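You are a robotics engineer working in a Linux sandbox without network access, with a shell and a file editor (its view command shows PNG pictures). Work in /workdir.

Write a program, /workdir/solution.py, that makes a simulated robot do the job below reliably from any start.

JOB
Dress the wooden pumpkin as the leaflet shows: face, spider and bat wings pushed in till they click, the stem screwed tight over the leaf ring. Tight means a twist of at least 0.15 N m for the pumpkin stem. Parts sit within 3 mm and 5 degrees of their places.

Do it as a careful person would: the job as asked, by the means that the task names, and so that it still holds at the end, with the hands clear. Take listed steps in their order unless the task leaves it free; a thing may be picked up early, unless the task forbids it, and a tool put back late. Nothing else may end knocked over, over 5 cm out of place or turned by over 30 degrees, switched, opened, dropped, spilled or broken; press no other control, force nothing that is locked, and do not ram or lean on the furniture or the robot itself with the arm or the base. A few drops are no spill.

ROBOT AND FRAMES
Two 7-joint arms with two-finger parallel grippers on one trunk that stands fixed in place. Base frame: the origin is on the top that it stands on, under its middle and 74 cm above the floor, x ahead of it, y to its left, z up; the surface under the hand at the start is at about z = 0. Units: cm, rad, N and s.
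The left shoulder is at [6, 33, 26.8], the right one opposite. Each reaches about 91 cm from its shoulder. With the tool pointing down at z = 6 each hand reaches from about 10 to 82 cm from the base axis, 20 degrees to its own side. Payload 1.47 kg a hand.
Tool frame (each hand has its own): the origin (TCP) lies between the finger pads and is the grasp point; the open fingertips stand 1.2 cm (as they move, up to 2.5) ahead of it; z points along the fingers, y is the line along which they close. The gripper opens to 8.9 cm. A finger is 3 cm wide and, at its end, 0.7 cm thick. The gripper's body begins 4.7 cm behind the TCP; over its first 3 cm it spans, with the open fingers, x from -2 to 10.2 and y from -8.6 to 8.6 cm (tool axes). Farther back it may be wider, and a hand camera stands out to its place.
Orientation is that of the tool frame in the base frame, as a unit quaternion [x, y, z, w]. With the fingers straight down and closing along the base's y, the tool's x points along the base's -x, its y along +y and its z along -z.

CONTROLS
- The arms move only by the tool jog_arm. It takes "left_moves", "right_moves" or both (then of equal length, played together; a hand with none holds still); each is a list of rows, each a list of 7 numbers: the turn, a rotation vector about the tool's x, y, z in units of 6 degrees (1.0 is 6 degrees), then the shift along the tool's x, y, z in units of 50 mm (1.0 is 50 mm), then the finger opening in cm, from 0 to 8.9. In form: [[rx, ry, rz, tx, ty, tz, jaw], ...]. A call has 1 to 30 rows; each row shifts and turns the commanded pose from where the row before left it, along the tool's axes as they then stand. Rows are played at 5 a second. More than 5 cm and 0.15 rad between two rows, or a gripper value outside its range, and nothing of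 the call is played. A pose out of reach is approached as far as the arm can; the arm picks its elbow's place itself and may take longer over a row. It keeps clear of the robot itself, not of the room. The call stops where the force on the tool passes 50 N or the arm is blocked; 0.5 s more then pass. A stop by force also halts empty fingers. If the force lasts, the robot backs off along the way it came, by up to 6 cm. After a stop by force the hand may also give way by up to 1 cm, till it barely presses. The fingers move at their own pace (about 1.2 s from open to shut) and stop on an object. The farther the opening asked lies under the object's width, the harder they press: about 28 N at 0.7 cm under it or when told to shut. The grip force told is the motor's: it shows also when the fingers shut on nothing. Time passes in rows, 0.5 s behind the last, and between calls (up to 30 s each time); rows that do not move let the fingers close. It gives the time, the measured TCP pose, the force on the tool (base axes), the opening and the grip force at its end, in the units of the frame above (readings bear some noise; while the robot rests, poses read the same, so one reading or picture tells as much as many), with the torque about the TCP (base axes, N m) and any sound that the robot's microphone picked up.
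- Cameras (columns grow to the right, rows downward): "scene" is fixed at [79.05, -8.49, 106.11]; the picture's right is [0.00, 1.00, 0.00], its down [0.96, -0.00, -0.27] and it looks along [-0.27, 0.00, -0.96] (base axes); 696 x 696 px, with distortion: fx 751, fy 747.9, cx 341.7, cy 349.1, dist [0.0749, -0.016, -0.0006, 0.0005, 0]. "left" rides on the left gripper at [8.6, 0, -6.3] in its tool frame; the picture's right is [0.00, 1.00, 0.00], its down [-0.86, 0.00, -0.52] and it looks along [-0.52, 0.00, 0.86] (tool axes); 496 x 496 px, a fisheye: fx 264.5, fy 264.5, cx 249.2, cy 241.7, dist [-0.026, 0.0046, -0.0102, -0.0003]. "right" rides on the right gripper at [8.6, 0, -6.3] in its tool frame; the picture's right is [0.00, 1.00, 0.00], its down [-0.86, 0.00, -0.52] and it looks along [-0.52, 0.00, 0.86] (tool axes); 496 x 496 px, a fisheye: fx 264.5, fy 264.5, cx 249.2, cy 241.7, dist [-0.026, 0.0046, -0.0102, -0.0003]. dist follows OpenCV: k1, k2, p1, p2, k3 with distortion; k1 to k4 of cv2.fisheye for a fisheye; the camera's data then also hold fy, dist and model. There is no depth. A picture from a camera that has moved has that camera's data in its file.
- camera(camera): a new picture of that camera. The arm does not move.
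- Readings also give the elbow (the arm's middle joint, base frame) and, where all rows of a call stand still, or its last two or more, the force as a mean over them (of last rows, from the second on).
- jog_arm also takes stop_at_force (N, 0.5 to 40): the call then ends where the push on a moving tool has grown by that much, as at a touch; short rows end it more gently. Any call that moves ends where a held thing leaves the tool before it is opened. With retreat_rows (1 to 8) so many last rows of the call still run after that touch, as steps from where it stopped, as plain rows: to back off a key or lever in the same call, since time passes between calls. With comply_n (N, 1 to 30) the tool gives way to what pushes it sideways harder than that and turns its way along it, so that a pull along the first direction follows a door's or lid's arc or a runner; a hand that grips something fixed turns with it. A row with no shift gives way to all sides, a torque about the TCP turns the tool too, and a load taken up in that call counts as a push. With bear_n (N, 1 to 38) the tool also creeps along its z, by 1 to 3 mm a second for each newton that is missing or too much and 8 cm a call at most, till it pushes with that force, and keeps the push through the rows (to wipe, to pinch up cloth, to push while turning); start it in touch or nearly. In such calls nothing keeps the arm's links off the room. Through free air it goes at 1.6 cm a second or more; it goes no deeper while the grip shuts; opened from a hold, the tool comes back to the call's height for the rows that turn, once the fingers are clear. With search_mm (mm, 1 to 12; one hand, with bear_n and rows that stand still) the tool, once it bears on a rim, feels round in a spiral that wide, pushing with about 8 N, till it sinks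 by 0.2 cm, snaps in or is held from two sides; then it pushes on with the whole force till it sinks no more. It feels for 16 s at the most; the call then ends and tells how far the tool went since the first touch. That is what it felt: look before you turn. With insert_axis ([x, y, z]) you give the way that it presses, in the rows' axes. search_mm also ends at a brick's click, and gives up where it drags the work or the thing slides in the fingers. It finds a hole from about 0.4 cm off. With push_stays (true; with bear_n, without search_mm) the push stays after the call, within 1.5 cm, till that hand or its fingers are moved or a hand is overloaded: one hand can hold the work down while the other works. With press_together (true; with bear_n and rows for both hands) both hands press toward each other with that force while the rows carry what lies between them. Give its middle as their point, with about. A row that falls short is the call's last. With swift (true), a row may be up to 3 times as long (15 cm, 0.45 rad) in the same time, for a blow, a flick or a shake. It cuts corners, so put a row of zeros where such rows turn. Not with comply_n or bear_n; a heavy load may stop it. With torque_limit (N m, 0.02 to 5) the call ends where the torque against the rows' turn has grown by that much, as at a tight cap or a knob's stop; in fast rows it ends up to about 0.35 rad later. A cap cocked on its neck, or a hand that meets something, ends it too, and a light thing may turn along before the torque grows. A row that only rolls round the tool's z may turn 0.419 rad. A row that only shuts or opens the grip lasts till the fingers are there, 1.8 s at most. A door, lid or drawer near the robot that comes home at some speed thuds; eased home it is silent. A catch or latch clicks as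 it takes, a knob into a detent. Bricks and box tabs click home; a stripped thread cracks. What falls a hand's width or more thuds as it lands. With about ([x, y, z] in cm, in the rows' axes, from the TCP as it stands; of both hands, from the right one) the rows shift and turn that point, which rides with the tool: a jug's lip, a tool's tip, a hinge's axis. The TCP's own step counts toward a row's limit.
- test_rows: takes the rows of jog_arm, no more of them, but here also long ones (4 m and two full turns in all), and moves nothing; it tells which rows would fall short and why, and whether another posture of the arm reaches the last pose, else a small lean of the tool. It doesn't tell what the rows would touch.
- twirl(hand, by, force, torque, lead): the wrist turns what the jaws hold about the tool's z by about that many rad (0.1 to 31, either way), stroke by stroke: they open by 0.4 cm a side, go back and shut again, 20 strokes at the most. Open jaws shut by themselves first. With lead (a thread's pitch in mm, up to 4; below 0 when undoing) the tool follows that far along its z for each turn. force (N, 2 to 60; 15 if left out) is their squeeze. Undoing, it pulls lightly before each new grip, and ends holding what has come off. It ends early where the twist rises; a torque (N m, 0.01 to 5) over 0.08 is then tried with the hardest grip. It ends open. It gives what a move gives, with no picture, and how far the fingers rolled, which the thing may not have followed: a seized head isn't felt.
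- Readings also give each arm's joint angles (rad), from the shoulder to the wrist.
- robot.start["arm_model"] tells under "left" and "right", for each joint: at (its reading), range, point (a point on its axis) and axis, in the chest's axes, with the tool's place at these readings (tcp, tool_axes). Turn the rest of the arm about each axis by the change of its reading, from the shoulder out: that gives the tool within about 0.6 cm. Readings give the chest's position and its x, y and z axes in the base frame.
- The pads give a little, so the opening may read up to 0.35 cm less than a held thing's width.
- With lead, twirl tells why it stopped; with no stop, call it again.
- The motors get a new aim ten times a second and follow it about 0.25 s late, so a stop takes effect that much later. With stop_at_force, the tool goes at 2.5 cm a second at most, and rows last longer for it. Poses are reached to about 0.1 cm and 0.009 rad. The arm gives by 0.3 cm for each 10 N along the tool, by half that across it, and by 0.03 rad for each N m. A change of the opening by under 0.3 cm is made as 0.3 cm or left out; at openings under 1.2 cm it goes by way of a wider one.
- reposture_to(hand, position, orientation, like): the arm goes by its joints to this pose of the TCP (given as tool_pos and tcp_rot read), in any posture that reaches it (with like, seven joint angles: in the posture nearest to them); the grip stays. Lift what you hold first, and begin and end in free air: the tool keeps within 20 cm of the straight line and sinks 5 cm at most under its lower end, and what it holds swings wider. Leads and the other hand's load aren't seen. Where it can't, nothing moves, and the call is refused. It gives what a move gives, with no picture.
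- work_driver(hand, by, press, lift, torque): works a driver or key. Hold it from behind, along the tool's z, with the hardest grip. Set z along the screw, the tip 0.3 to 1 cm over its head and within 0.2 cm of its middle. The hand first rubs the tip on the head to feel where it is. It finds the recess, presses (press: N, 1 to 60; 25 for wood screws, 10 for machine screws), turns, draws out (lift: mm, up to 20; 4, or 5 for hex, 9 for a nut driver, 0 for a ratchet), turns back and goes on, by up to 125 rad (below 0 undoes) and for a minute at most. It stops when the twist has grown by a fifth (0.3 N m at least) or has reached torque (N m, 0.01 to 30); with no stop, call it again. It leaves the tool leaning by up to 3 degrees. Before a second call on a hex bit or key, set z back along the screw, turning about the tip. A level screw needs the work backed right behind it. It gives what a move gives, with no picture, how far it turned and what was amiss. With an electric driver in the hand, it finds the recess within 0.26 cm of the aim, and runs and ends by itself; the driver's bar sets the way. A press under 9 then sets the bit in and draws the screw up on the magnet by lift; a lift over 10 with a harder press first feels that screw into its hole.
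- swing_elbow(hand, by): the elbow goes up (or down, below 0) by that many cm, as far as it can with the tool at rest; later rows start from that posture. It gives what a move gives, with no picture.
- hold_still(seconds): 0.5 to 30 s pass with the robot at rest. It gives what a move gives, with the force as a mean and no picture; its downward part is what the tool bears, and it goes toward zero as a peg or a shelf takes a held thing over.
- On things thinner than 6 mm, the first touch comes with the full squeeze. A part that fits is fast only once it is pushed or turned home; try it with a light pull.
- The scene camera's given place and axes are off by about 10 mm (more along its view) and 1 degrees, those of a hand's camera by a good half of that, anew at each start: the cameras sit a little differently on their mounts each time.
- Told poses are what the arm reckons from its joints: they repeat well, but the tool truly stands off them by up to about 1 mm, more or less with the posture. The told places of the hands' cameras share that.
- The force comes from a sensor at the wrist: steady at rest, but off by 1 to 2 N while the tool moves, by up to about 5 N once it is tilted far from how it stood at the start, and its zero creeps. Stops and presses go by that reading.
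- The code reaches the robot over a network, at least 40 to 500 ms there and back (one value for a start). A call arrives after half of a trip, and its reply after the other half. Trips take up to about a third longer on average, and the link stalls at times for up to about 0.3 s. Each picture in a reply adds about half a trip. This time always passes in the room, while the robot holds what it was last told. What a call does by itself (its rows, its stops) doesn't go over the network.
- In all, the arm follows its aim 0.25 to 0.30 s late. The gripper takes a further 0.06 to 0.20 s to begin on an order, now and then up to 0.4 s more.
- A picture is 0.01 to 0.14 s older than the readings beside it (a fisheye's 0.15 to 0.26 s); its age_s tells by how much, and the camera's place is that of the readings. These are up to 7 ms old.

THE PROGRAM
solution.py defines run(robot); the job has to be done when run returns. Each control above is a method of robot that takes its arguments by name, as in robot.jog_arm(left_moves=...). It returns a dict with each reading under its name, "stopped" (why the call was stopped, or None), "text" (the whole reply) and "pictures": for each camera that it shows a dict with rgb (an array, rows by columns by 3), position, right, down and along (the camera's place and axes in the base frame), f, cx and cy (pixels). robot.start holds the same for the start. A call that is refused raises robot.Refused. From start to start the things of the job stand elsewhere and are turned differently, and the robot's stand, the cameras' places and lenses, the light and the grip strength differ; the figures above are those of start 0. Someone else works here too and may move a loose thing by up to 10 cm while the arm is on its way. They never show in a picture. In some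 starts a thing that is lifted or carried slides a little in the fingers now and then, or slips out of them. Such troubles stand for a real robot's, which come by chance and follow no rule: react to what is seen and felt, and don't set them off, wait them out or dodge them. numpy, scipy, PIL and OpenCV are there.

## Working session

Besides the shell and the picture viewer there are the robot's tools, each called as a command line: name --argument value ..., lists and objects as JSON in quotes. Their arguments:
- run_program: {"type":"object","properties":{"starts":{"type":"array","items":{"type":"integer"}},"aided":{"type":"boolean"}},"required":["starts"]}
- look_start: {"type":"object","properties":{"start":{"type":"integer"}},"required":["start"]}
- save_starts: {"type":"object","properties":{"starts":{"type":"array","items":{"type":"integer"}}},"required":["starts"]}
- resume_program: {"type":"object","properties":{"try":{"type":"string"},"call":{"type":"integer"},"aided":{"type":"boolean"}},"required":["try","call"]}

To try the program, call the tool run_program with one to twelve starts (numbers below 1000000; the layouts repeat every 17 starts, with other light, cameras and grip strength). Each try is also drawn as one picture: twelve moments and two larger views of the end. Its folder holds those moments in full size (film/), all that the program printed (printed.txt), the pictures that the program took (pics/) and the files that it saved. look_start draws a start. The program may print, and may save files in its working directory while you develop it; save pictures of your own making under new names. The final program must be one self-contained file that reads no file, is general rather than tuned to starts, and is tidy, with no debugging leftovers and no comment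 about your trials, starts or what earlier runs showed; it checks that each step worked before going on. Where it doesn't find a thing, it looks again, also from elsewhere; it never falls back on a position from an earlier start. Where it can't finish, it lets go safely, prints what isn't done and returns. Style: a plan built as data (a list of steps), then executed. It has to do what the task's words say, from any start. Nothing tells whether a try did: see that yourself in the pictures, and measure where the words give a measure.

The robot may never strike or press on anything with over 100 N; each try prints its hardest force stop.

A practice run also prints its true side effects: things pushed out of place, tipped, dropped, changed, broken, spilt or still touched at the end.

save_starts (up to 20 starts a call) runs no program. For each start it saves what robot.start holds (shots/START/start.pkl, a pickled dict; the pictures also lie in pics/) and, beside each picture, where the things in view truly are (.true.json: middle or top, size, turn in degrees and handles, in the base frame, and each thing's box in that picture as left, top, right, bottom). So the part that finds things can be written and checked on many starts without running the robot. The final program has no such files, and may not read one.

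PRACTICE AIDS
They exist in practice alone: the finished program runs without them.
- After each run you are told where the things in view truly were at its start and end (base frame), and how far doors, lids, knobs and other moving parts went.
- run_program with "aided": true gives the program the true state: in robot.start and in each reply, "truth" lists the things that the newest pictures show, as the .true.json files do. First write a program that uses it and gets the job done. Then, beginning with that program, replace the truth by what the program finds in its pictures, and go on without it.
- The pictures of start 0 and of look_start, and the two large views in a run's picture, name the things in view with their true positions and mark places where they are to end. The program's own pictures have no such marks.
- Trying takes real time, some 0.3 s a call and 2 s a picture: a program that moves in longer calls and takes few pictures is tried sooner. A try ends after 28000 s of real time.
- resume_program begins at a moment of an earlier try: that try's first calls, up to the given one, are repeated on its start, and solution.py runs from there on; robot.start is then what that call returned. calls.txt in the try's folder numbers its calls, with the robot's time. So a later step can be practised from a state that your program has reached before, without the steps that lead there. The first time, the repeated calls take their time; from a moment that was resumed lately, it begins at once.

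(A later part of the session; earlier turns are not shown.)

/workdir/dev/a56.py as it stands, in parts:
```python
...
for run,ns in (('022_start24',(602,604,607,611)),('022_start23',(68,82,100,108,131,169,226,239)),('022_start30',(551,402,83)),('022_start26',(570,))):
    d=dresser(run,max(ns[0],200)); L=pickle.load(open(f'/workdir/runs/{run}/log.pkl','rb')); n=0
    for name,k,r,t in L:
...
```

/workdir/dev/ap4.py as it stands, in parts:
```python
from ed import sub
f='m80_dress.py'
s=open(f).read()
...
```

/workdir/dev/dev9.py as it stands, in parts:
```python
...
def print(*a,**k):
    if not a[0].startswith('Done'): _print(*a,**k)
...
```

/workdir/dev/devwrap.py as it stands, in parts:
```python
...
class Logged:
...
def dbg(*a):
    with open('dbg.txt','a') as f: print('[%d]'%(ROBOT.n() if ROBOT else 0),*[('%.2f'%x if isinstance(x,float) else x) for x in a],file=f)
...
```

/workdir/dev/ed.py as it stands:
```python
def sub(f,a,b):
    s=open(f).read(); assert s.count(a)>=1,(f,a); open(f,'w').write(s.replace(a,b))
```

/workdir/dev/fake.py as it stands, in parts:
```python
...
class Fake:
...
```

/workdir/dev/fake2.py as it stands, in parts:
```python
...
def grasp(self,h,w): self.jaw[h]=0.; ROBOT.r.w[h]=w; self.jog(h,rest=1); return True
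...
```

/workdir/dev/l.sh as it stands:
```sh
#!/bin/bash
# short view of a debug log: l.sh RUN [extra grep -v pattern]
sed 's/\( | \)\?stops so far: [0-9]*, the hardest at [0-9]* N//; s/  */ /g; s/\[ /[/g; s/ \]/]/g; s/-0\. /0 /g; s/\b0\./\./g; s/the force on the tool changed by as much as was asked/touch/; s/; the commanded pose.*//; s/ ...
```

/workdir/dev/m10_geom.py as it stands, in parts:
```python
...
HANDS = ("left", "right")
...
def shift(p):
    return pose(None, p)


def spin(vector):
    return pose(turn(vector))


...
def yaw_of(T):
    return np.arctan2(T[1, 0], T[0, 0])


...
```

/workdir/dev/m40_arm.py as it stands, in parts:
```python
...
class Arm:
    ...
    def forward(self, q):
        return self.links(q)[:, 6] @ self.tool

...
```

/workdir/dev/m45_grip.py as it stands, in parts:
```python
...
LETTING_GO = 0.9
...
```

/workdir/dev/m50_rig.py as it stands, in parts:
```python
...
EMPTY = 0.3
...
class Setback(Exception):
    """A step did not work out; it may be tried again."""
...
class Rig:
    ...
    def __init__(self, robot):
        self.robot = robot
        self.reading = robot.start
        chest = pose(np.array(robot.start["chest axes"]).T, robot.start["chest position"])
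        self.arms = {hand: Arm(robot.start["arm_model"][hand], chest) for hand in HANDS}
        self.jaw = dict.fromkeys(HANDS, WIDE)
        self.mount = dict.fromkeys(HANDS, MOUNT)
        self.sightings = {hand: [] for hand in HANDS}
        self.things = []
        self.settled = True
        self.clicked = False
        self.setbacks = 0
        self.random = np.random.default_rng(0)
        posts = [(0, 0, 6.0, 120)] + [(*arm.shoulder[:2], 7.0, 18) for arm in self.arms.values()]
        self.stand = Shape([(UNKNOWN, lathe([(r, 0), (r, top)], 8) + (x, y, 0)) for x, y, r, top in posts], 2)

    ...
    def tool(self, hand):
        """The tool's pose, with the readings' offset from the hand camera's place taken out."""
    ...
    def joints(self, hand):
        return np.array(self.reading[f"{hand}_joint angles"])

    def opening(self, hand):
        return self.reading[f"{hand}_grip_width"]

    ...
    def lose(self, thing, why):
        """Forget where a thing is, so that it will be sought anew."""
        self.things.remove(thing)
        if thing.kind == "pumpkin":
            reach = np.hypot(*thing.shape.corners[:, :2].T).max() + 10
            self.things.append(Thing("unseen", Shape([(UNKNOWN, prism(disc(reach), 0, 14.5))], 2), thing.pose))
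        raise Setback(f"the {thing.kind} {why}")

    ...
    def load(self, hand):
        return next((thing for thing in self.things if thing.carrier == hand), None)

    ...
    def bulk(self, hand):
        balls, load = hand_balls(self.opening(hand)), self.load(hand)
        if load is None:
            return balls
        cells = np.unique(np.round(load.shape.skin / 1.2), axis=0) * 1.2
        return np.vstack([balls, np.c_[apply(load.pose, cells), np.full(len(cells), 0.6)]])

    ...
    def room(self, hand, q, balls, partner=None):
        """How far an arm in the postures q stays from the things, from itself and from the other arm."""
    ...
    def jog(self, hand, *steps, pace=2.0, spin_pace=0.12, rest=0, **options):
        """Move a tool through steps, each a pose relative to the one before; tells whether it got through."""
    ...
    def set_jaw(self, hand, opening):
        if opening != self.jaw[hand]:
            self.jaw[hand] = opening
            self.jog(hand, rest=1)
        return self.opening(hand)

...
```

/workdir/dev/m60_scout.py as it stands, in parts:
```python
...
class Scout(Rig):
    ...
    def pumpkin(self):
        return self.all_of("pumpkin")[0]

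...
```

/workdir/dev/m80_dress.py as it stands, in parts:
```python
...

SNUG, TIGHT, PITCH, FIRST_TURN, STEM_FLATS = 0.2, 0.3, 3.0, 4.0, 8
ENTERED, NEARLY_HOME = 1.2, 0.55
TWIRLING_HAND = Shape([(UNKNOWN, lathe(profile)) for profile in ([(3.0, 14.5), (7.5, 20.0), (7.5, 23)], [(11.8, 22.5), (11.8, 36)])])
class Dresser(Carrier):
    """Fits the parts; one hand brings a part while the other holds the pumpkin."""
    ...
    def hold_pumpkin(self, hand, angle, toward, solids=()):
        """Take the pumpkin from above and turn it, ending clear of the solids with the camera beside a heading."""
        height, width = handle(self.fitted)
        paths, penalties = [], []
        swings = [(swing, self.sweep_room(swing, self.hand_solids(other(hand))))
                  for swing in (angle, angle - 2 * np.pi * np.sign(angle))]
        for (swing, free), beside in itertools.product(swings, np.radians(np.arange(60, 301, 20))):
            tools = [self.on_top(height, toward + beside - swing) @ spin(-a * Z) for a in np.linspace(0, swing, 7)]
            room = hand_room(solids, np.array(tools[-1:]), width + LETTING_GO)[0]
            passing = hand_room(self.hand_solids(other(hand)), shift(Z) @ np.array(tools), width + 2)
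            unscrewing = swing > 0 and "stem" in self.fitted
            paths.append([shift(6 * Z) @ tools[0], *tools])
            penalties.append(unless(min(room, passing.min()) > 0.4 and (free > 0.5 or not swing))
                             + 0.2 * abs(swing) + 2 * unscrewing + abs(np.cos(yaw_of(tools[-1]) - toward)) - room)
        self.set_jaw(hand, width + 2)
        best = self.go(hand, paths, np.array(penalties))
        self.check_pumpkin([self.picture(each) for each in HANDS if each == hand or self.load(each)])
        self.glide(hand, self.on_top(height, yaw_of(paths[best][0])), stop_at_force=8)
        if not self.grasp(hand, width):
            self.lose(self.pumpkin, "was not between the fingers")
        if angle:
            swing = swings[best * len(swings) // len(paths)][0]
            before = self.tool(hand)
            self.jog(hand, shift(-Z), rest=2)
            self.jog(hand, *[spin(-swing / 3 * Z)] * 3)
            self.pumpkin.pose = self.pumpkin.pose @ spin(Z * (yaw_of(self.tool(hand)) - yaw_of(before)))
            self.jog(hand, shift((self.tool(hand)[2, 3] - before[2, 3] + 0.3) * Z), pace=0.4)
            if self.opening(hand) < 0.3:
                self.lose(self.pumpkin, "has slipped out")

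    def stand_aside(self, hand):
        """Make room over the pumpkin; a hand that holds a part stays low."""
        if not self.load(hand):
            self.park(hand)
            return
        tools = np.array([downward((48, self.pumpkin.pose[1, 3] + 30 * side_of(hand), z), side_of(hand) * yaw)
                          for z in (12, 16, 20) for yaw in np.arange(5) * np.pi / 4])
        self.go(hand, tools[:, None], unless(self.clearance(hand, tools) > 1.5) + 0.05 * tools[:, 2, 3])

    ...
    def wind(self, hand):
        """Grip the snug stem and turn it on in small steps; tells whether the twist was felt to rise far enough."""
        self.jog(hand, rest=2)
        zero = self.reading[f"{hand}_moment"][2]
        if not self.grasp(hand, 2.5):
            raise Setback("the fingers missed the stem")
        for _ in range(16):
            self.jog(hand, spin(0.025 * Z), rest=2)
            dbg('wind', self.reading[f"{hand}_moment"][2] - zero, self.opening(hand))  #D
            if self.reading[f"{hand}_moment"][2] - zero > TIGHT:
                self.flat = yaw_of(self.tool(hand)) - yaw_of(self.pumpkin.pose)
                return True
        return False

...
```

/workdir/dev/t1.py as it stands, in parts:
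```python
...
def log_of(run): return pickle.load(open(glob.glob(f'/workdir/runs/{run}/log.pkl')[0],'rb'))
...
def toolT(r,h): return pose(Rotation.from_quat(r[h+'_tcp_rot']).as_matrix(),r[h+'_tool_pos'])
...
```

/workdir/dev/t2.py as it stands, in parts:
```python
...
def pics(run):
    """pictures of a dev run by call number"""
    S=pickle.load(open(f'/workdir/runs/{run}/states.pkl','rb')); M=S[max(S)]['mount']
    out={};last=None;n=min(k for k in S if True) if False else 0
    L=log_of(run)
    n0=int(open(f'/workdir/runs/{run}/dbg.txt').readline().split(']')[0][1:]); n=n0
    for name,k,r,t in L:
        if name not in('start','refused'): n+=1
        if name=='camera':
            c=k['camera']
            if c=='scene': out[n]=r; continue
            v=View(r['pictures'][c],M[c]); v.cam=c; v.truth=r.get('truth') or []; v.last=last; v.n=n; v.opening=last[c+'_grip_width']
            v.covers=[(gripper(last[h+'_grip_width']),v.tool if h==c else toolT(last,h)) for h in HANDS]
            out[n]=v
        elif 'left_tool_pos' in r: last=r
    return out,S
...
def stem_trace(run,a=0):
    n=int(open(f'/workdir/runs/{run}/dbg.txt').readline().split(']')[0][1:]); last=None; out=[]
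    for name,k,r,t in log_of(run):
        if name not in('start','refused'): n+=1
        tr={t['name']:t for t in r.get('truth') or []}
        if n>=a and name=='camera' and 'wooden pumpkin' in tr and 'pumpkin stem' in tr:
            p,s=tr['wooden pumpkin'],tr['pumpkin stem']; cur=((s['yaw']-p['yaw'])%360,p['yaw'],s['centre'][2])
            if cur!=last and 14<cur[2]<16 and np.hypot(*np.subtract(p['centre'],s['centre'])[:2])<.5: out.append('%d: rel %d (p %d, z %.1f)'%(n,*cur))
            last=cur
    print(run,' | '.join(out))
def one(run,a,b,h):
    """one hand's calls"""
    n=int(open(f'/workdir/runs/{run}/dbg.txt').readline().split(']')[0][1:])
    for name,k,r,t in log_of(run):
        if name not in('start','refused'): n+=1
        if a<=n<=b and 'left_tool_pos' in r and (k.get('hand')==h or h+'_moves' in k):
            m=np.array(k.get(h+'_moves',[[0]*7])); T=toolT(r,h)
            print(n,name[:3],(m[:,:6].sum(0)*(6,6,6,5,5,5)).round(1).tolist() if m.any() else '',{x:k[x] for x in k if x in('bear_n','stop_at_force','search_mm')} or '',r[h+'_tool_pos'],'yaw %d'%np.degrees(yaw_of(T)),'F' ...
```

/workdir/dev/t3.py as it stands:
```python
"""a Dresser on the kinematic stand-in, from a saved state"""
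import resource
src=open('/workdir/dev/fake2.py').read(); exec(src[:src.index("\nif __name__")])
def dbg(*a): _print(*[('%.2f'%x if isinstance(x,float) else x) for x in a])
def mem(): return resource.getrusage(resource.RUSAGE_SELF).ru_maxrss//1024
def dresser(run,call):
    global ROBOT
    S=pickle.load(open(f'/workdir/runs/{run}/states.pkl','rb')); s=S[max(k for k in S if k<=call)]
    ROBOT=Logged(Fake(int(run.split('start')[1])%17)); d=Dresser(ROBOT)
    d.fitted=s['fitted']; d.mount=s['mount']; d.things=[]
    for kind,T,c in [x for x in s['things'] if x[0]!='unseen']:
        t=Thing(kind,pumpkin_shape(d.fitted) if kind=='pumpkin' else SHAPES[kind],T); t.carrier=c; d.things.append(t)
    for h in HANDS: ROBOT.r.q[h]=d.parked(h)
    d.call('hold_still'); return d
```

```bash
cd /workdir/dev; grep -h -o 'heard: [a-z ,]*' ../runs/025_*/dbg.txt | sort | uniq -c; cat > a72.py <<'EOF'
from t2 import *
import sys
for s in sys.argv[1:]:
    run=s; n=0; stem=None; pend=None; out=[]; tight=False
    for name,k,r,t in log_of(run):
        if name not in('start','refused'): n+=1
        tight|=name=='twirl'
        tr={t['name']:t for t in r.get('truth') or []}
        if name=='camera' and 'pumpkin stem' in tr:
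            stem=tr['pumpkin stem']
            if pend:
                out.append('>%d'%((np.degrees(yaw_of(toolT(last,pend)))-stem['yaw'])%45)); pend=None
        if name=='jog_arm' and tight:
            for h in HANDS:
                m=k.get(h+'_moves')
                if m and m[-1][6]==0 and np.hypot(*np.subtract(r[h+'_tool_pos'],stem['centre'])[:2])<1 and r[h+'_tool_pos'][2]<17.2:
                    if not pend: out.append('\n  %d a%d'%(n,(np.degrees(yaw_of(toolT(r,h)))-stem['yaw'])%45))
                    pend=h; roll=sum(x[2] for x in m)*6
                    out.append('%s%.2f@%.2f F%.0f'%('(%d)'%roll if abs(roll)>1 else '',r[h+'_grip_width'],r[h+'_tool_pos'][2],r[h+'_contact_force'][2]))
        if 'left_tool_pos' in r: last=r
    print(run,*out)
EOF
python a72.py 025_start{34,36,37,40,41,47,48,50}
```

```text
     65 heard: snap
     14 heard: snap 
025_start34 
  413 a29 2.39@17.00 F0 (1)2.39@17.00 F0 (1)2.39@17.01 F0 >20 
  461 a21 2.60@15.91 F-0 2.65@15.58 F30 >22 
  504 a21 2.60@15.89 F-0 2.60@16.86 F-10 (203)2.55@16.81 F-10 (101)2.55@16.88 F-10 2.69@16.66 F8 2.69@16.55 F21 >1 
  535 a7 2.81@15.89 F0 2.53@16.88 F-10 (-25)2.53@16.85 F-9 2.53@16.35 F4 2.53@16.23 F22 >22 
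  646 a9 2.81@15.73 F1 2.55@16.37 F-9 (122)2.55@16.44 F-8 2.55@16.22 F4 2.65@15.59 F31 >22
025_start36 
  358 a5 2.55@17.02 F0 (1)2.58@17.03 F-0 >4 
  450 a5 2.81@15.81 F0 2.47@16.56 F-5 (198)2.43@16.79 F0 (118)2.43@16.81 F0 2.43@16.84 F18 2.62@15.58 F30 >22 
  509 a4 2.81@15.78 F1 2.85@15.54 F30 >4 
  552 a4 2.81@15.78 F0 2.47@16.59 F-5 (-60)2.43@16.68 F-3 2.43@16.72 F12 2.62@15.53 F31 >22 
  583 a10 2.77@15.75 F0 2.51@16.39 F-9 (-55)2.43@16.64 F-5 2.43@16.64 F11 2.62@15.54 F30 >22 
  603 a0 2.81@15.74 F0 2.85@15.53 F30 >0 
  653 a1 2.81@15.84 F0 2.62@16.54 F-7 (160)2.43@16.83 F-0 2.43@16.82 F17 2.62@15.57 F30 >22 
  673 a6 2.81@15.77 F0 2.81@15.55 F29 >8
025_start37 
  432 a6 2.59@16.93 F0 (1)2.59@16.93 F0 (1)2.59@16.93 F0 (1)2.59@16.94 F0 (1)2.59@16.94 F0 (1)2.59@16.94 F0 (1)2.56@16.94 F0 (1)2.56@16.94 F0 (1)2.56@16.94 F0 (1)2.52@16.94 F0 (1)2.52@16.94 F0 (1)2.52@16.94 F0 (1)2.48@16.95 F0 (1)2.48@16.95 F0 (1)2.45@16.95 F0 (1)2.45@16.96 F0 (1)2.41@16.96 F-0 2.59@16.93 F0 (1)2.59@16.93 F-0 (1)2.59@16.90 F0 (1)2.59@16.90 F0 (1)2.59@16.90 F0 (1)2.59@16.90 F0 (1)2.59@16.90 F0 (1)2.59@16.93 F0 (1)2.59@16.93 F-0 (1)2.59@16.94 F0 (1)2.59@16.94 F0 (1)2.59@16.93 F0 (1)2.56@16.94 F0 (1)2.56@16.90 F0 (1)2.56@16.91 F0 (1)2.52@16.91 F0 (1)2.52@16.91 F0 2.45@16.91 F0 (1)2.45@16.91 F1 >20 
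  500 a20 2.63@15.76 F0 2.56@16.39 F-9 (121)2.48@16.65 F-4 2.48@16.67 F13 2.63@15.63 F30 >22 
  556 a20 2.59@15.82 F-0 2.52@16.84 F-9 (165)2.41@16.82 F-8 2.41@16.84 F12 2.45@16.70 F19 >21 
  609 a21 2.63@15.74 F0 2.63@15.62 F30 >22
025_start40 
  416 a16 2.52@16.94 F-0 (1)2.52@16.94 F-0 >12 
  486 a13 2.75@15.74 F-0 2.56@16.43 F-10 (167)2.48@16.62 F-6 2.48@16.65 F10 2.65@15.71 F30 >22 
  529 a9 2.79@15.76 F-0 2.52@16.38 F-10 (196)2.60@16.80 F-0 (78)2.60@16.91 F2 2.65@16.64 F18 2.79@15.69 F31 >8 
  607 a12 2.75@15.81 F0 2.73@15.63 F30 >17
025_start41 
  424 a19 2.39@16.98 F0 (1)2.39@16.98 F0 >20 
  492 a20 2.60@15.77 F1 2.60@16.78 F-9 (-33)2.60@16.76 F-9 2.60@15.86 F-0 2.60@15.70 F21 >22 
  536 a21 2.65@15.79 F1 2.60@16.79 F-9 (-43)2.60@16.80 F-9 2.60@15.89 F-0 2.60@15.76 F22 >22 
  594 a20 2.65@15.71 F1 2.65@15.59 F30 >20
025_start47 
  390 a28 2.41@16.92 F0 (1)2.41@16.92 F0 (1)2.44@16.92 F0 >20 
  469 a20 2.59@15.79 F0 2.52@16.38 F-9 (157)2.44@16.82 F3 2.48@16.43 F17 2.63@15.60 F30 >21 
  512 a20 2.59@15.77 F0 2.48@16.40 F-8 (121)2.44@16.77 F-0 2.44@16.81 F20 2.63@15.52 F30 >22 
  570 a21 2.59@15.75 F0 2.63@15.59 F28 >22
025_start48 
  398 a22 2.44@16.95 F-0 (1)2.44@16.95 F-0 >20 
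  428 a21 2.60@15.81 F-0 2.48@16.52 F-10 (127)2.40@16.89 F-7 2.44@16.93 F18 2.48@16.53 F21 >22 
  469 a21 2.64@15.75 F-0 2.44@16.67 F-9 (-43)2.44@16.85 F-6 2.44@16.89 F16 2.48@16.52 F21 >22 
  522 a20 2.64@15.87 F0 2.64@15.65 F30 >22
025_start50 
  418 a19 2.40@17.08 F0 (1)2.40@17.08 F0 (1)2.40@17.09 F0 >20 
  485 a20 2.59@15.79 F0 2.48@16.38 F-9 (146)2.43@16.86 F-7 2.43@16.89 F15 2.48@16.47 F19 >22 
  531 a20 2.59@15.82 F0 2.59@16.86 F-7 (137)2.59@16.92 F-6 2.59@16.90 F14 2.73@16.15 F21 >6 
  608 a21 2.59@15.85 F-0 2.43@16.77 F-10 (194)2.40@16.92 F-6 2.40@16.93 F12 2.43@16.83 F21 >22
```

```bash
cd /workdir/dev; cat > ap7.py <<'EOF'
from ed import sub
f='m80_dress.py'
sub(f,'''SNUG, TIGHT, PITCH, FIRST_TURN, STEM_FLATS = 0.2, 0.3, 3.0, 4.0, 8
''','''SNUG, TIGHT, PITCH, FIRST_TURN = 0.2, 0.3, 3.0, 4.0
STEM_FLATS, ACROSS_FLATS = 8, 2.42
''')
sub(f,'''        """Grip the snug stem and turn it on in small steps; tells whether the twist was felt to rise far enough."""
        self.jog(hand, rest=2)
        zero = self.reading[f"{hand}_moment"][2]
        if not self.grasp(hand, 2.5):
            raise Setback("the fingers missed the stem")
''','''        """Grip the snug stem by two flats and turn it on in small steps; tells whether the twist rose far enough."""
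        for back in (0.0, 0.14, 0.14, 0.14, 0.14, 0.14):
            self.set_jaw(hand, ACROSS_FLATS + LETTING_GO)
            self.jog(hand, spin(-back * Z), rest=2)
            zero = self.reading[f"{hand}_moment"][2]
            if not self.grasp(hand, ACROSS_FLATS):
                raise Setback("the fingers missed the stem")
            if self.opening(hand) < ACROSS_FLATS + 0.05:
                break
''')
s=open(f).read()
a=s.index("        if angle:\n            swing = swings[best"); b=s.index("    def stand_aside")
s=s[:a]+'''        if angle:
            self.turn_pumpkin(hand, swings[best * len(swings) // len(paths)][0])

    def turn_pumpkin(self, hand, swing):
        """Turn the held pumpkin where it stands; the thin stud can turn it only when it is lifted off the table."""
        before, lifted = self.tool(hand), "stem" not in self.fitted
        if lifted:
            self.jog(hand, shift(-Z), rest=2)
        self.jog(hand, *[spin(-swing / 3 * Z)] * 3)
        self.pumpkin.pose = self.pumpkin.pose @ spin(Z * (yaw_of(self.tool(hand)) - yaw_of(before)))
        if lifted:
            self.jog(hand, shift((self.tool(hand)[2, 3] - before[2, 3] + 0.3) * Z), pace=0.4)
        if self.opening(hand) < EMPTY:
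            self.lose(self.pumpkin, "has slipped out")

'''+s[b:]
open(f,'w').write(s)
EOF
python ap7.py; W=150 ./l.sh 025_start34 'follow\|ways\|identify' | awk -F'[][]' '$2>=511' | head -70
```

```text
[511] load wing .76 200.19 True [. -.07 -.05] ERR [-.06 .08 .04] tilt 65/66 yaw 164/165
[511] pumpkin .19 833.43 7 [.11 -.42 20.4] ERR [.41 -.15 -.02] yaw 96.1/35
[511] SETBACK the pumpkin is not where it was attempt push_in line_up check_pumpkin lose
[528] load wing .58 288.75 True [.05 .04 -.04] ERR [-.02 . .12] tilt 15/16 yaw 138/139
[533] pumpkin .59 519.08 3 [-.12 .12 .22] ERR [-.03 .1 .03] yaw 35.2/35
[535] grasp right 2.70 2.81
[541] load wing .86 290.95 True [-.05 -.07 -.01] ERR [-.02 .08 .12] tilt 65/66 yaw 150/150
[541] pumpkin .59 502.58 3 [-.09 .1 -14.08] ERR [-.09 .05 -.] yaw 46.3/46
[544] load wing .86 425.33 True [.01 . -.05] ERR [-.01 .02 .14] tilt 65/65 yaw 137/137
[544] pumpkin .58 1090.31 3 [-.13 .01 -.31] ERR [-.16 -.02 .04] yaw 45.9/46
[547] load wing .85 436.60 True [0 -.01 -.01] ERR [.02 .08 .07] tilt 65/66 yaw 136/136
[547] pumpkin .55 1665.00 3 [-.04 . -.01] ERR [-.17 -.04 .04] yaw 45.9/46
[549] <jog_arm> stopped in row 7 (left hand): touch
[549] slide 1.51 [1.1 .8 .]
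[550] <jog_arm> the left tool went since the first touch: [-.49, .37, -.04]
[550] searched [.47 .05 .18 -.15 1.21 -1.49] [5.68 5.25 2.6]
[561] eased [1.33 1.41 -2.07]
[563] load wing .85 365.72 True [.02 -.02 -.] ERR [.03 .03 .17] tilt 65/65 yaw 136/136
[565] <jog_arm> left hand out of reach, approached as far as the arm can: row 8 (row 8: the arm is stretched; short by .9 cm and .0 rad)
[566] SETBACK the left arm has no room to go on attempt push_in press_home glide
[569] <jog_arm> left hand out of reach, approached as far as the arm can: row 1 (row 1: the arm is stretched; short by .8 cm and .0 rad)
[571] <jog_arm> stopped in row 1 (right hand): the held thing left the tool
[583] SETBACK the wing is not where it was attempt push_in fetch pick_up locate lose
[607] survey leaflet [23. -5.] bin [35. 48.] pumpkin [52. -4.] board [52. 23.] board [52. -28.] wing [45. -33.]
[625] survey leaflet [23. -5.] bin [35. 48.] pumpkin [52. -4.] board [52. 23.] board [52. -28.] wing [45. -33.]
[630] pick right 2.47 .15 fit True pass False 1.20 2.60 [. -.26 -.97] lean 14 ERR [.05 .02 -.12] tilt 0/0 yaw 91/92
[637] grasp right 1.20 1.20
[639] load wing .73 280.88 False [.12 .02 -7.54] ERR [.16 -.02 -.13] tilt 8/0 yaw 92/92
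[644] pumpkin .66 1263.62 3 [.05 .04 -.71] ERR [.02 -.03 -.04] yaw 47.1/47
[646] grasp left 2.70 2.81
[652] load wing .61 214.26 False [.1 -.1 1.32] ERR [.1 -.1 -.17] tilt 64/57 yaw 15/15
[652] pumpkin .70 1285.66 3 [-.09 .52 -7.37] ERR [.12 -.06 -.07] yaw -83.1/-83
[653] <jog_arm> heard: snap
[653] SETBACK the right hand fell short attempt push_in line_up glide
[657] <jog_arm> stopped in row 5 (left hand): the held thing left the tool
[660] load wing .67 265.29 True [.19 .07 -.01] ERR [0 -.01 -.42] tilt 65/62 yaw 6/6
[665] pumpkin .13 526.49 7 [-.6 .37 -10.48] ERR [.65 -1.5 .01] yaw -93.6/-89
[665] SETBACK the pumpkin is not where it was attempt push_in hold_pumpkin check_pumpkin lose
[669] ===== 9 empty_hands t 1406 real 3246
[674] ===== 10 park left t 1416 real 3261
[674] ===== 11 park right t 1416 real 3261
```

```bash
cd /workdir/dev; W=200 ./l.sh 025_start45 'follow' | awk -F'[][]' '$2>=245' | head -50; python - <<'EOF'
from t2 import *
one('025_start45',259,266,'left')
P,S=pics('025_start45')
for n,v in P.items():
    e=[t for t in v.truth if t['name']=='pumpkin eye' and t['centre'][2]<5]
    if n>262 and e: print(n,e[0]['centre'],e[0]['tilt'],end='; ')
EOF
```

```text
[245] load eye .24 257.37 True [-.04 -.1 -.01] ERR [.07 -.07 .14] tilt 63/63 yaw 163/97
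[254] identify eye eye 4.29/.92 62 eye .54/.45 89 eye .45/.45 89 eye .00/.19 0 eye .00/.35 0
[254] ways eye 6 1.9 0 99.0 30 8.3
[254] pick left 8.51 8.33 fit False pass False 2.66 4.06 [-.84 -.22 -.5] lean 5 ERR [.09 -.03 .05] tilt 62/63 yaw 176/108
[261] grasp left 2.66 2.68
[263] load eye .33 252.95 True [0 -.06 -.02] ERR [-.02 -.08 .06] tilt 63/63 yaw 177/108
[263] meeting 1.92 [47. 14. 21.] [. .7 -.72] [-.22 -.95 -.22]
[265] <reposture_to> stopped (left hand): the held thing left the tool
[265] SETBACK the eye has slipped out attempt push_in fetch hand_over travel call lose
[290] survey leaflet [19. -3.] bin [30. 53.] pumpkin [48. 3.] board [46. 30.] board [47. -22.] spider [32. -29.] wing [38. 35.] wing [40. -26.] ring [47. 25.] stem [39. 25.]
[308] survey leaflet [19. -3.] bin [30. 53.] pumpkin [48. 3.] board [46. 30.] board [47. -22.] eye [39. 43.] spider [32. -29.] wing [38. 35.] wing [40. -26.] ring [47. 25.] stem [39. 25.]
[313] identify eye eye .62/.66 0 eye .09/.39 61 spider .00/.15 0 spider .00/.16 155 spider .00/.25 89
[313] ways eye 0 99.0 0 99.0 0 99.0
[314] SETBACK the left arm cannot get there attempt push_in fetch pick_up drag_out go
[328] SETBACK the eye is not where it was attempt push_in fetch pick_up locate lose
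[351] survey leaflet [19. -3.] bin [30. 53.] pumpkin [48. 3.] board [46. 30.] board [47. -22.] eye [27. -23.] spider [32. -29.] wing [40. -26.] wing [38. 35.] ring [47. 25.] stem [39. 25.]
[356] identify eye eye .18/.39 90 eye .04/.36 0 eye .00/.14 62 eye .00/.34 89 eye .00/.27 61
[358] identify eye eye .00/.27 61 eye .00/.23 90 eye .00/.31 90 eye .00/.18 0 eye .00/.24 62
[360] identify eye eye .00/.25 90 eye .00/.26 62 eye .00/.21 89 eye .00/.29 61 eye .00/.31 61
[360] SETBACK the eye is not where it was attempt push_in fetch pick_up locate lose
[383] survey leaflet [19. -3.] bin [30. 53.] pumpkin [48. 3.] board [46. 30.] board [47. -22.] spider [32. -29.] wing [40. -26.] wing [38. 35.] ring [47. 25.] stem [39. 25.]
[401] survey leaflet [19. -3.] bin [30. 53.] pumpkin [48. 3.] board [46. 30.] board [47. -22.] spider [32. -29.] wing [40. -26.] wing [38. 35.] ring [47. 25.] stem [39. 26.]
[401] SETBACK no eye is to be seen attempt push_in fetch
[404] ===== 4 empty_hands t 811 real 1645
[404] ===== 5 park left t 811 real 1645
[404] ===== 6 park right t 811 real 1645
260 jog [-0.1, -0.2, 0.1, 0.0, 0.0, 2.5] {'stop_at_force': 8} [53.06, 34.25, 5.47] yaw 18 F [0.2, 0.6, -0.2] M [-0.07, 0.04, 0.01] 4.04 0.0 
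261 jog   [53.05, 34.25, 5.47] yaw 18 F [0.4, 0.5, 0.0] M [-0.06, 0.04, 0.01] 2.68 27.8 
262 jog [0.0, 0.0, 0.0, -0.1, -0.2, -5.5]  [53.3, 33.98, 10.99] yaw 18 F [0.1, 0.6, -0.4] M [-0.08, 0.02, 0.0] 2.68 28.0 
265 rep   [45.71, 28.25, 8.79] yaw 55 F [0.1, 0.5, -1.2] M [-0.1, 0.11, 0.01] 0.0 21.2 stopped (left hand): the held 
273 [17.8, 28.0, 1.1] 63; 275 [17.8, 28.0, 1.1] 63; 277 [17.8, 28.0, 1.1] 63; 279 [17.8, 28.0, 1.1] 63; 283 [17.8, 28.0, 1.1] 63; 285 [17.8, 28.0, 1.1] 63; 287 [17.8, 28.0, 1.1] 63; 289 [17.8, 28.0, 1.1] 63; 292 [17.8, 28.0, 1.1] 63; 294 [17.8, 28.0, 1.1] 63; 296 [17.8, 28.0, 1.1] 63; 298 [17.8, 28.0, 1.1] 63; 301 [17.8, 28.0, 1.1] 63; 303 [17.8, 28.0, 1.1] 63; 305 [17.8, 28.0, 1.1] 63; 307 [17.8, 28.0, 1.1] 63; 311 [17.8, 28.0, 1.1] 63; 313 [17.8, 28.0, 1.1] 63; 322 [17.8, 28.0, 1.1] 63; 324 [17.8, 28.0, 1.1] 63; 326 [17.8, 28.0, 1.1] 63; 328 [17.8, 28.0, 1.1] 63; 335 [17.8, 28.0, 1.1] 63; 337 [17.8, 28.0, 1.1] 63; 339 [17.8, 28.0, 1.1] 63; 341 [17.8, 28.0, 1.1] 63; 344 [17.8, 28.0, 1.1] 63; 346 [17.8, 28.0, 1.1] 63; 348 [17.8, 28.0, 1.1] 63; 350 [17.8, 28.0, 1.1] 63; 354 [17.8, 28.0, 1.1] 63; 356 [17.8, 28.0, 1.1] 63; 358 [17.8, 28.0, 1.1] 63; 360 [17.8, 28.0, 1.1] 63; 366 [17.8, 28.0, 1.1] 63; 368 [17.8, 28.0, 1.1] 63; 370 [17.8, 28.0, 1.1] 63; 372 [17.8, 28.0, 1.1] 63; 376 [17.8, 28.0, 1.1] 63; 378 [17.8, 28.0, 1.1] 63; 380 [17.8, 28.0, 1.1] 63; 382 [17.8, 28.0, 1.1] 63; 385 [17.8, 28.0, 1.1] 63; 387 [17.8, 28.0, 1.1] 63; 389 [17.8, 28.0, 1.1] 63; 391 [17.8, 28.0, 1.1] 63; 394 [17.8, 28.0, 1.1] 63; 396 [17.8, 28.0, 1.1] 63; 398 [17.8, 28.0, 1.1] 63; 400 [17.8, 28.0, 1.1] 63; 
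```

```bash
cd /workdir/dev; cat > a73.py <<'EOF'
from t2 import *
import os,re
for run in sorted(os.listdir('/workdir/runs')):
    if run[:3] not in('021','022','025') or not os.path.exists(f'/workdir/runs/{run}/log.pkl'): continue
    ev=re.findall(r'\[(\d+)\] SETBACK the (\w+) has (slipped|slid)',open(f'/workdir/runs/{run}/dbg.txt').read())
    if not ev: continue
    L=[l for l in log_of(run) if l[0]!='refused']
    for n,kind,w in ev:
        n=int(n); name,k,r,t=L[n]
        if w=='slid': print(run,n,kind,'slid'); continue
        h=k.get('hand') or [x[:-6] for x in k if x.endswith('moves')][0]
        prev=[l[2] for l in L[:n] if 'left_tool_pos' in l[2]][-1]
        nxt=[[t['centre'] for t in l[2].get('truth') or [] if t['name'].endswith(kind)] for l in L[n:n+20] if l[0]=='camera']
        print(run,n,kind,name,prev[h+'_tool_pos'],'->',r[h+'_tool_pos'],'goal',np.round(k.get('position',0)),'dt %.1f'%(r['clock']-prev['clock']),nxt[-1])
L=[l for l in log_of('025_start48') if l[0]!='refused']; out=[]
for a,b in zip(L,L[1:]):
    if b[0]=='reposture_to' and a[0]=='reposture_to' and a[1]['hand']==b[1]['hand']:
        h=b[1]['hand']; d=np.abs(np.subtract(b[2][h+'_joint angles'],a[2][h+'_joint angles']))
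        out.append((d.max(),d.argmax(),np.linalg.norm(np.subtract(b[2][h+'_tool_pos'],a[2][h+'_tool_pos'])),b[2]['clock']-a[2]['clock']))
print(*['%.2f j%d %.0fcm %.1fs;'%o for o in sorted(out)])
EOF
python a73.py; sed -n '/^def find_parts/,$p' m35_find.py; sed -n 1,45p m35_find.py
```

```text
021_start19 314 stem slid
022_start25 507 spider reposture_to [55.28, -22.46, 10.78] -> [51.48, -21.69, 9.81] goal [ 49. -18.  13.] dt 2.0 [[53.8, -23.4, 3.5]]
022_start26 394 stem jog_arm [44.81, 19.84, 6.56] -> [44.83, 19.79, 9.66] goal 0 dt 1.8 [[44.7, 19.9, 4.0]]
025_start40 114 mouth slid
025_start42 480 spider reposture_to [55.58, -21.93, 10.52] -> [52.05, -22.99, 9.18] goal [ 47. -19.  12.] dt 2.2 [[50.5, -24.7, 4.0]]
025_start45 265 eye reposture_to [53.28, 34.0, 10.96] -> [45.71, 28.25, 8.79] goal [47. 18. 18.] dt 1.7 [[46.7, 7.9, 9.4], [17.8, 28.0, 1.1]]
025_start47 254 eye slid
0.16 j5 5cm 1.1s; 0.17 j5 6cm 1.1s; 0.39 j6 20cm 1.4s; 0.71 j6 25cm 1.8s; 0.72 j4 46cm 2.5s; 0.77 j6 6cm 2.3s; 0.78 j4 25cm 1.8s; 0.80 j6 7cm 1.8s;
def find_parts(wanted, views, covers, boards):
    """A sighting, or None, for each of the wanted kinds."""
    points = TABLE + (0.9 + BOARD_TOP * (beside_boards(TABLE, boards) < 0))[..., None] * Z
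    options = []
    for materials in {PARTS[kind] for kind in wanted}:
        kinds = [kind for kind in wanted if PARTS[kind] == materials]
        places = spots(views, materials, points, 0.9, covers, 0.04)
        places = places[(places[:, 0] > 16) & (np.abs(places[:, 1]) < 60)]
        for place in places[:len(kinds) + 5]:
            seen = identify(place, set(kinds), views, [*covers, *[(SHAPES["board"], T) for T in boards]], boards)
            options.append([next((each for each in seen if each.kind == kind), None) for kind in wanted])
    merits = np.array([[each.merit if each else 0.0 for each in row] for row in options]).reshape(-1, len(wanted))
    result = [None] * len(wanted)
    for row, column in zip(*linear_sum_assignment(merits, maximize=True)):
        if merits[row, column] > 0.1:
            result[column] = options[row][column]
    return result
# ---------------------------------------------------------------- finding things

CELL = 0.4
TABLE = box(np.arange(156) * CELL + 12, np.arange(360) * CELL - 72, [0]).reshape(156, 360, 3)
ON_TABLE = (0.5, 0.5, 0.05, 0.003, 0.003, 0.05)


def charts(views, points, covers):
    """For each view: the colours that it shows at a grid of points over the table, and which of them it shows."""
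    for view in views:
        seen = view.shows(points[1::3, 1::3], covers).repeat(3, 0).repeat(3, 1)
        yield view.colour_at(view.pixels(points)), ndimage.binary_erosion(seen, iterations=2)


def spots(views, materials, points, size, covers, least):
    """Points of a grid where the views agree on a blot of the materials; the plainest first."""
    votes, voters = 0.0, 0.7
    for colours, seen in charts(views, points, covers):
        votes += seen * np.max([likeness(material, colours) for material in materials], axis=0)
        voters += seen
    inner, outer = (ndimage.gaussian_filter((votes / voters) ** 2, k * size / CELL) for k in (1, 3.5))
    blots = inner - 2 * outer
    peaks = (blots == ndimage.maximum_filter(blots, int(4 * size / CELL) + 1)) & (blots > least)
    return points[peaks][np.argsort(-blots[peaks])]


def beside_boards(points, boards):
    """How far points lie beside the boards, seen from above."""
    flat = points * (1, 1, 0) + BOARD_TOP / 2 * Z
    return np.min([np.full(flat.shape[:-1], 9.0)] + [SHAPES["board"].distance(apply(inv(T), flat)) for T in boards], 0)


def find_bulky(kind, guesses, views, covers):
    """The pose of a large thing, if it is near one of the guesses."""
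    shape, tried = SHAPES[kind], []
    for guess in guesses:
        patches = [Patch(view, apply(guess, shape.middle), shape.radius + 8, covers, 60) for view in views]
        match, T = seek(shape, guess, patches, 3.0, 0.16, 5)
        free = room_round(covers, apply(T, shape.middle[None]))[0] > 2.9
        if free and match > 0.2 * sum(patch.area(shape, T) for patch in patches) + 100:
            fit = fit_outline(shape, T, views, ON_TABLE, covers=covers, reaches=(20, 12, 6, 3, 2))
            tried.append((fit.support * fit.length, fit.pose))
    return max(tried, key=first)[1] if tried else None
```

```bash
cd /workdir/dev; cat > a74.py <<'EOF'
exec(open('t4.py').read())
import gc
ROBOT=Logged(Fake(0)); d=Dresser(ROBOT); d.things=[]
for run in ['025_start%d'%s for s in (34,40,41,46,49)]:
    L=pickle.load(open(f'/workdir/runs/{run}/log.pkl','rb')); n=0
    for name,k,r,t in L:
        if name not in('start','refused'): n+=1
        if 'left_tool_pos' in r: d.reading=r
        if name=='refused':
            h=k['hand']; q0=d.joints(h); q1=np.array(k['like']); A=d.arms[h]
            qs=q0+np.linspace(0,1,11)[:,None]*(q1-q0); T=A.forward(qs); tcp=T[:,:3,3]
            rm=d.room(h,qs,d.bulk(h))
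            _print(run[-2:],n,h[0],q0,q1,'z',tcp[[0,-1],2].round(),'sink %.1f'%(tcp[[0,-1],2].min()-tcp[:,2].min()),'lean',np.degrees(np.arccos(-T[[0,5,10],2,2]*.9999)).round(),'room %.1f@%d'%(rm.min(),rm.argmin()),d.opening(h))
    del L; gc.collect()
_print(A.low,A.high)
EOF
python a74.py | sed 's/  */ /g'
```

```text
34 120 r [-0.03 0.14 -0.04 2.26 1.68 1.49 1.31] [-0.08 0.3 -0.03 2.22 1.18 1.16 -2.44] z [30. 12.] sink 0.0 lean [90. 74. 58.] room 3.0@0 5.59
34 120 r [-0.03 0.14 -0.04 2.26 1.68 1.49 1.31] [-0.13 -0.02 -0.15 2. 0.97 1.53 -2.02] z [30. 34.] sink 0.0 lean [90. 76. 58.] room 3.0@0 5.59
34 120 r [-0.03 0.14 -0.04 2.26 1.68 1.49 1.31] [-0.08 0.17 -0.04 2.22 1.12 1.22 -2.31] z [30. 18.] sink 0.0 lean [90. 74. 58.] room 3.0@0 5.59
34 120 r [-0.03 0.14 -0.04 2.26 1.68 1.49 1.31] [ 0.22 -0.05 0.17 2.26 1.5 1.51 -1.7 ] z [30. 35.] sink 0.0 lean [90. 88. 84.] room 3.0@0 5.59
34 124 r [-0.03 0.14 -0.04 2.26 1.68 1.49 1.31] [-0.09 0.3 -0.02 2.22 1.19 1.15 -2.44] z [30. 12.] sink 0.0 lean [90. 74. 58.] room 3.0@0 5.59
34 124 r [-0.03 0.14 -0.04 2.26 1.68 1.49 1.31] [-0.21 0.15 -0.13 2.13 0.99 1.41 -2.3 ] z [30. 21.] sink 0.0 lean [90. 75. 58.] room 3.0@0 5.59
34 124 r [-0.03 0.14 -0.04 2.26 1.68 1.49 1.31] [-0.21 0.15 -0.13 2.13 0.99 1.41 -2.3 ] z [30. 21.] sink 0.0 lean [90. 75. 58.] room 3.0@0 5.59
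34 124 r [-0.03 0.14 -0.04 2.26 1.68 1.49 1.31] [ 0.29 -0.05 -0.72 2.02 1.36 1.44 -2.27] z [30. 42.] sink 0.0 lean [90. 83. 78.] room 3.0@0 5.59
34 128 r [-0.03 0.14 -0.04 2.26 1.68 1.49 1.31] [-0.09 0.29 -0.02 2.23 1.19 1.15 -2.44] z [30. 12.] sink 0.0 lean [90. 73. 57.] room 3.0@0 5.59
40 103 r [0.15 0.31 0.08 2.29 1.75 1.43 1.31] [-0.05 0.08 -0.09 2.46 1.38 1.02 -2.42] z [21. 14.] sink 0.0 lean [89. 73. 58.] room 3.0@0 5.61
40 477 r [ 0.5 0.16 -0.01 2.24 1.2 0.72 1.91] [ 0.06 -0.35 0. 2.47 0.88 0.87 -2.38] z [15. 26.] sink 0.0 lean [44. 44. 41.] room 3.0@0 2.6
40 478 r [ 0.46 0.04 -0.06 2.28 1.09 0.81 1.97] [ 0.06 -0.35 0. 2.47 0.88 0.87 -2.38] z [18. 26.] sink 0.0 lean [44. 43. 41.] room 3.0@0 2.6
41 451 l [ 0.33 0.29 0.19 0.89 -0.1 1.14 -0.74] [0. 0.11 0.01 2.35 1. 1.02 0.87] z [63. 13.] sink 0.0 lean [48. 29. 46.] room 3.0@0 2.56
41 451 l [ 0.33 0.29 0.19 0.89 -0.1 1.14 -0.74] [0.32 0.1 0.13 1.49 0.83 1.05 0.17] z [63. 50.] sink 0.0 lean [48. 44. 54.] room 3.0@0 2.56
41 451 l [ 0.33 0.29 0.19 0.89 -0.1 1.14 -0.74] [ 0. -0.13 -0.03 2.22 0.84 1.27 1.17] z [63. 27.] sink 0.0 lean [48. 28. 46.] room 3.0@0 2.56
41 484 l [0.13 0.3 0.09 2.3 1.75 1.43 1.31] [ 0.11 0.11 -0. 1.95 0.8 1.24 -1.23] z [21. 26.] sink 0.0 lean [90. 69. 43.] room 3.0@0 2.56
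46 52 r [ 0.19 0.44 -0.27 1.91 0.18 0.83 1.09] [ 0.26 0.1 -0.26 2.37 1.04 1.02 -2.31] z [ 8. 13.] sink 0.0 lean [ 2. 24. 46.] room 3.0@0 1.0
46 142 r [ 0.02 -0.11 0.07 1.9 1.26 1.12 -0.76] [0.36 0.35 0.07 2.21 1.92 1.32 1.3 ] z [47. 21.] sink 0.0 lean [68. 80. 90.] room 3.0@0 0.68
49 119 r [ 0.64 0.31 -0.37 1.92 1.63 1.28 1.39] [ 0.12 0.69 0.02 1.62 1.07 1.27 -2.28] z [29. 12.] sink 0.0 lean [77. 65. 58.] room 3.0@0 5.6
49 119 r [ 0.64 0.31 -0.37 1.92 1.63 1.28 1.39] [ 0.2 0.37 0.32 1.42 1.05 1.4 -1.78] z [29. 42.] sink 0.0 lean [77. 72. 66.] room 3.0@0 5.6
[-3.05 -2.02 -3.05 0.45 -3.05 -1.66 -3.05] [3.05 2.06 3.05 3.16 3.05 3.11 3.05]
```

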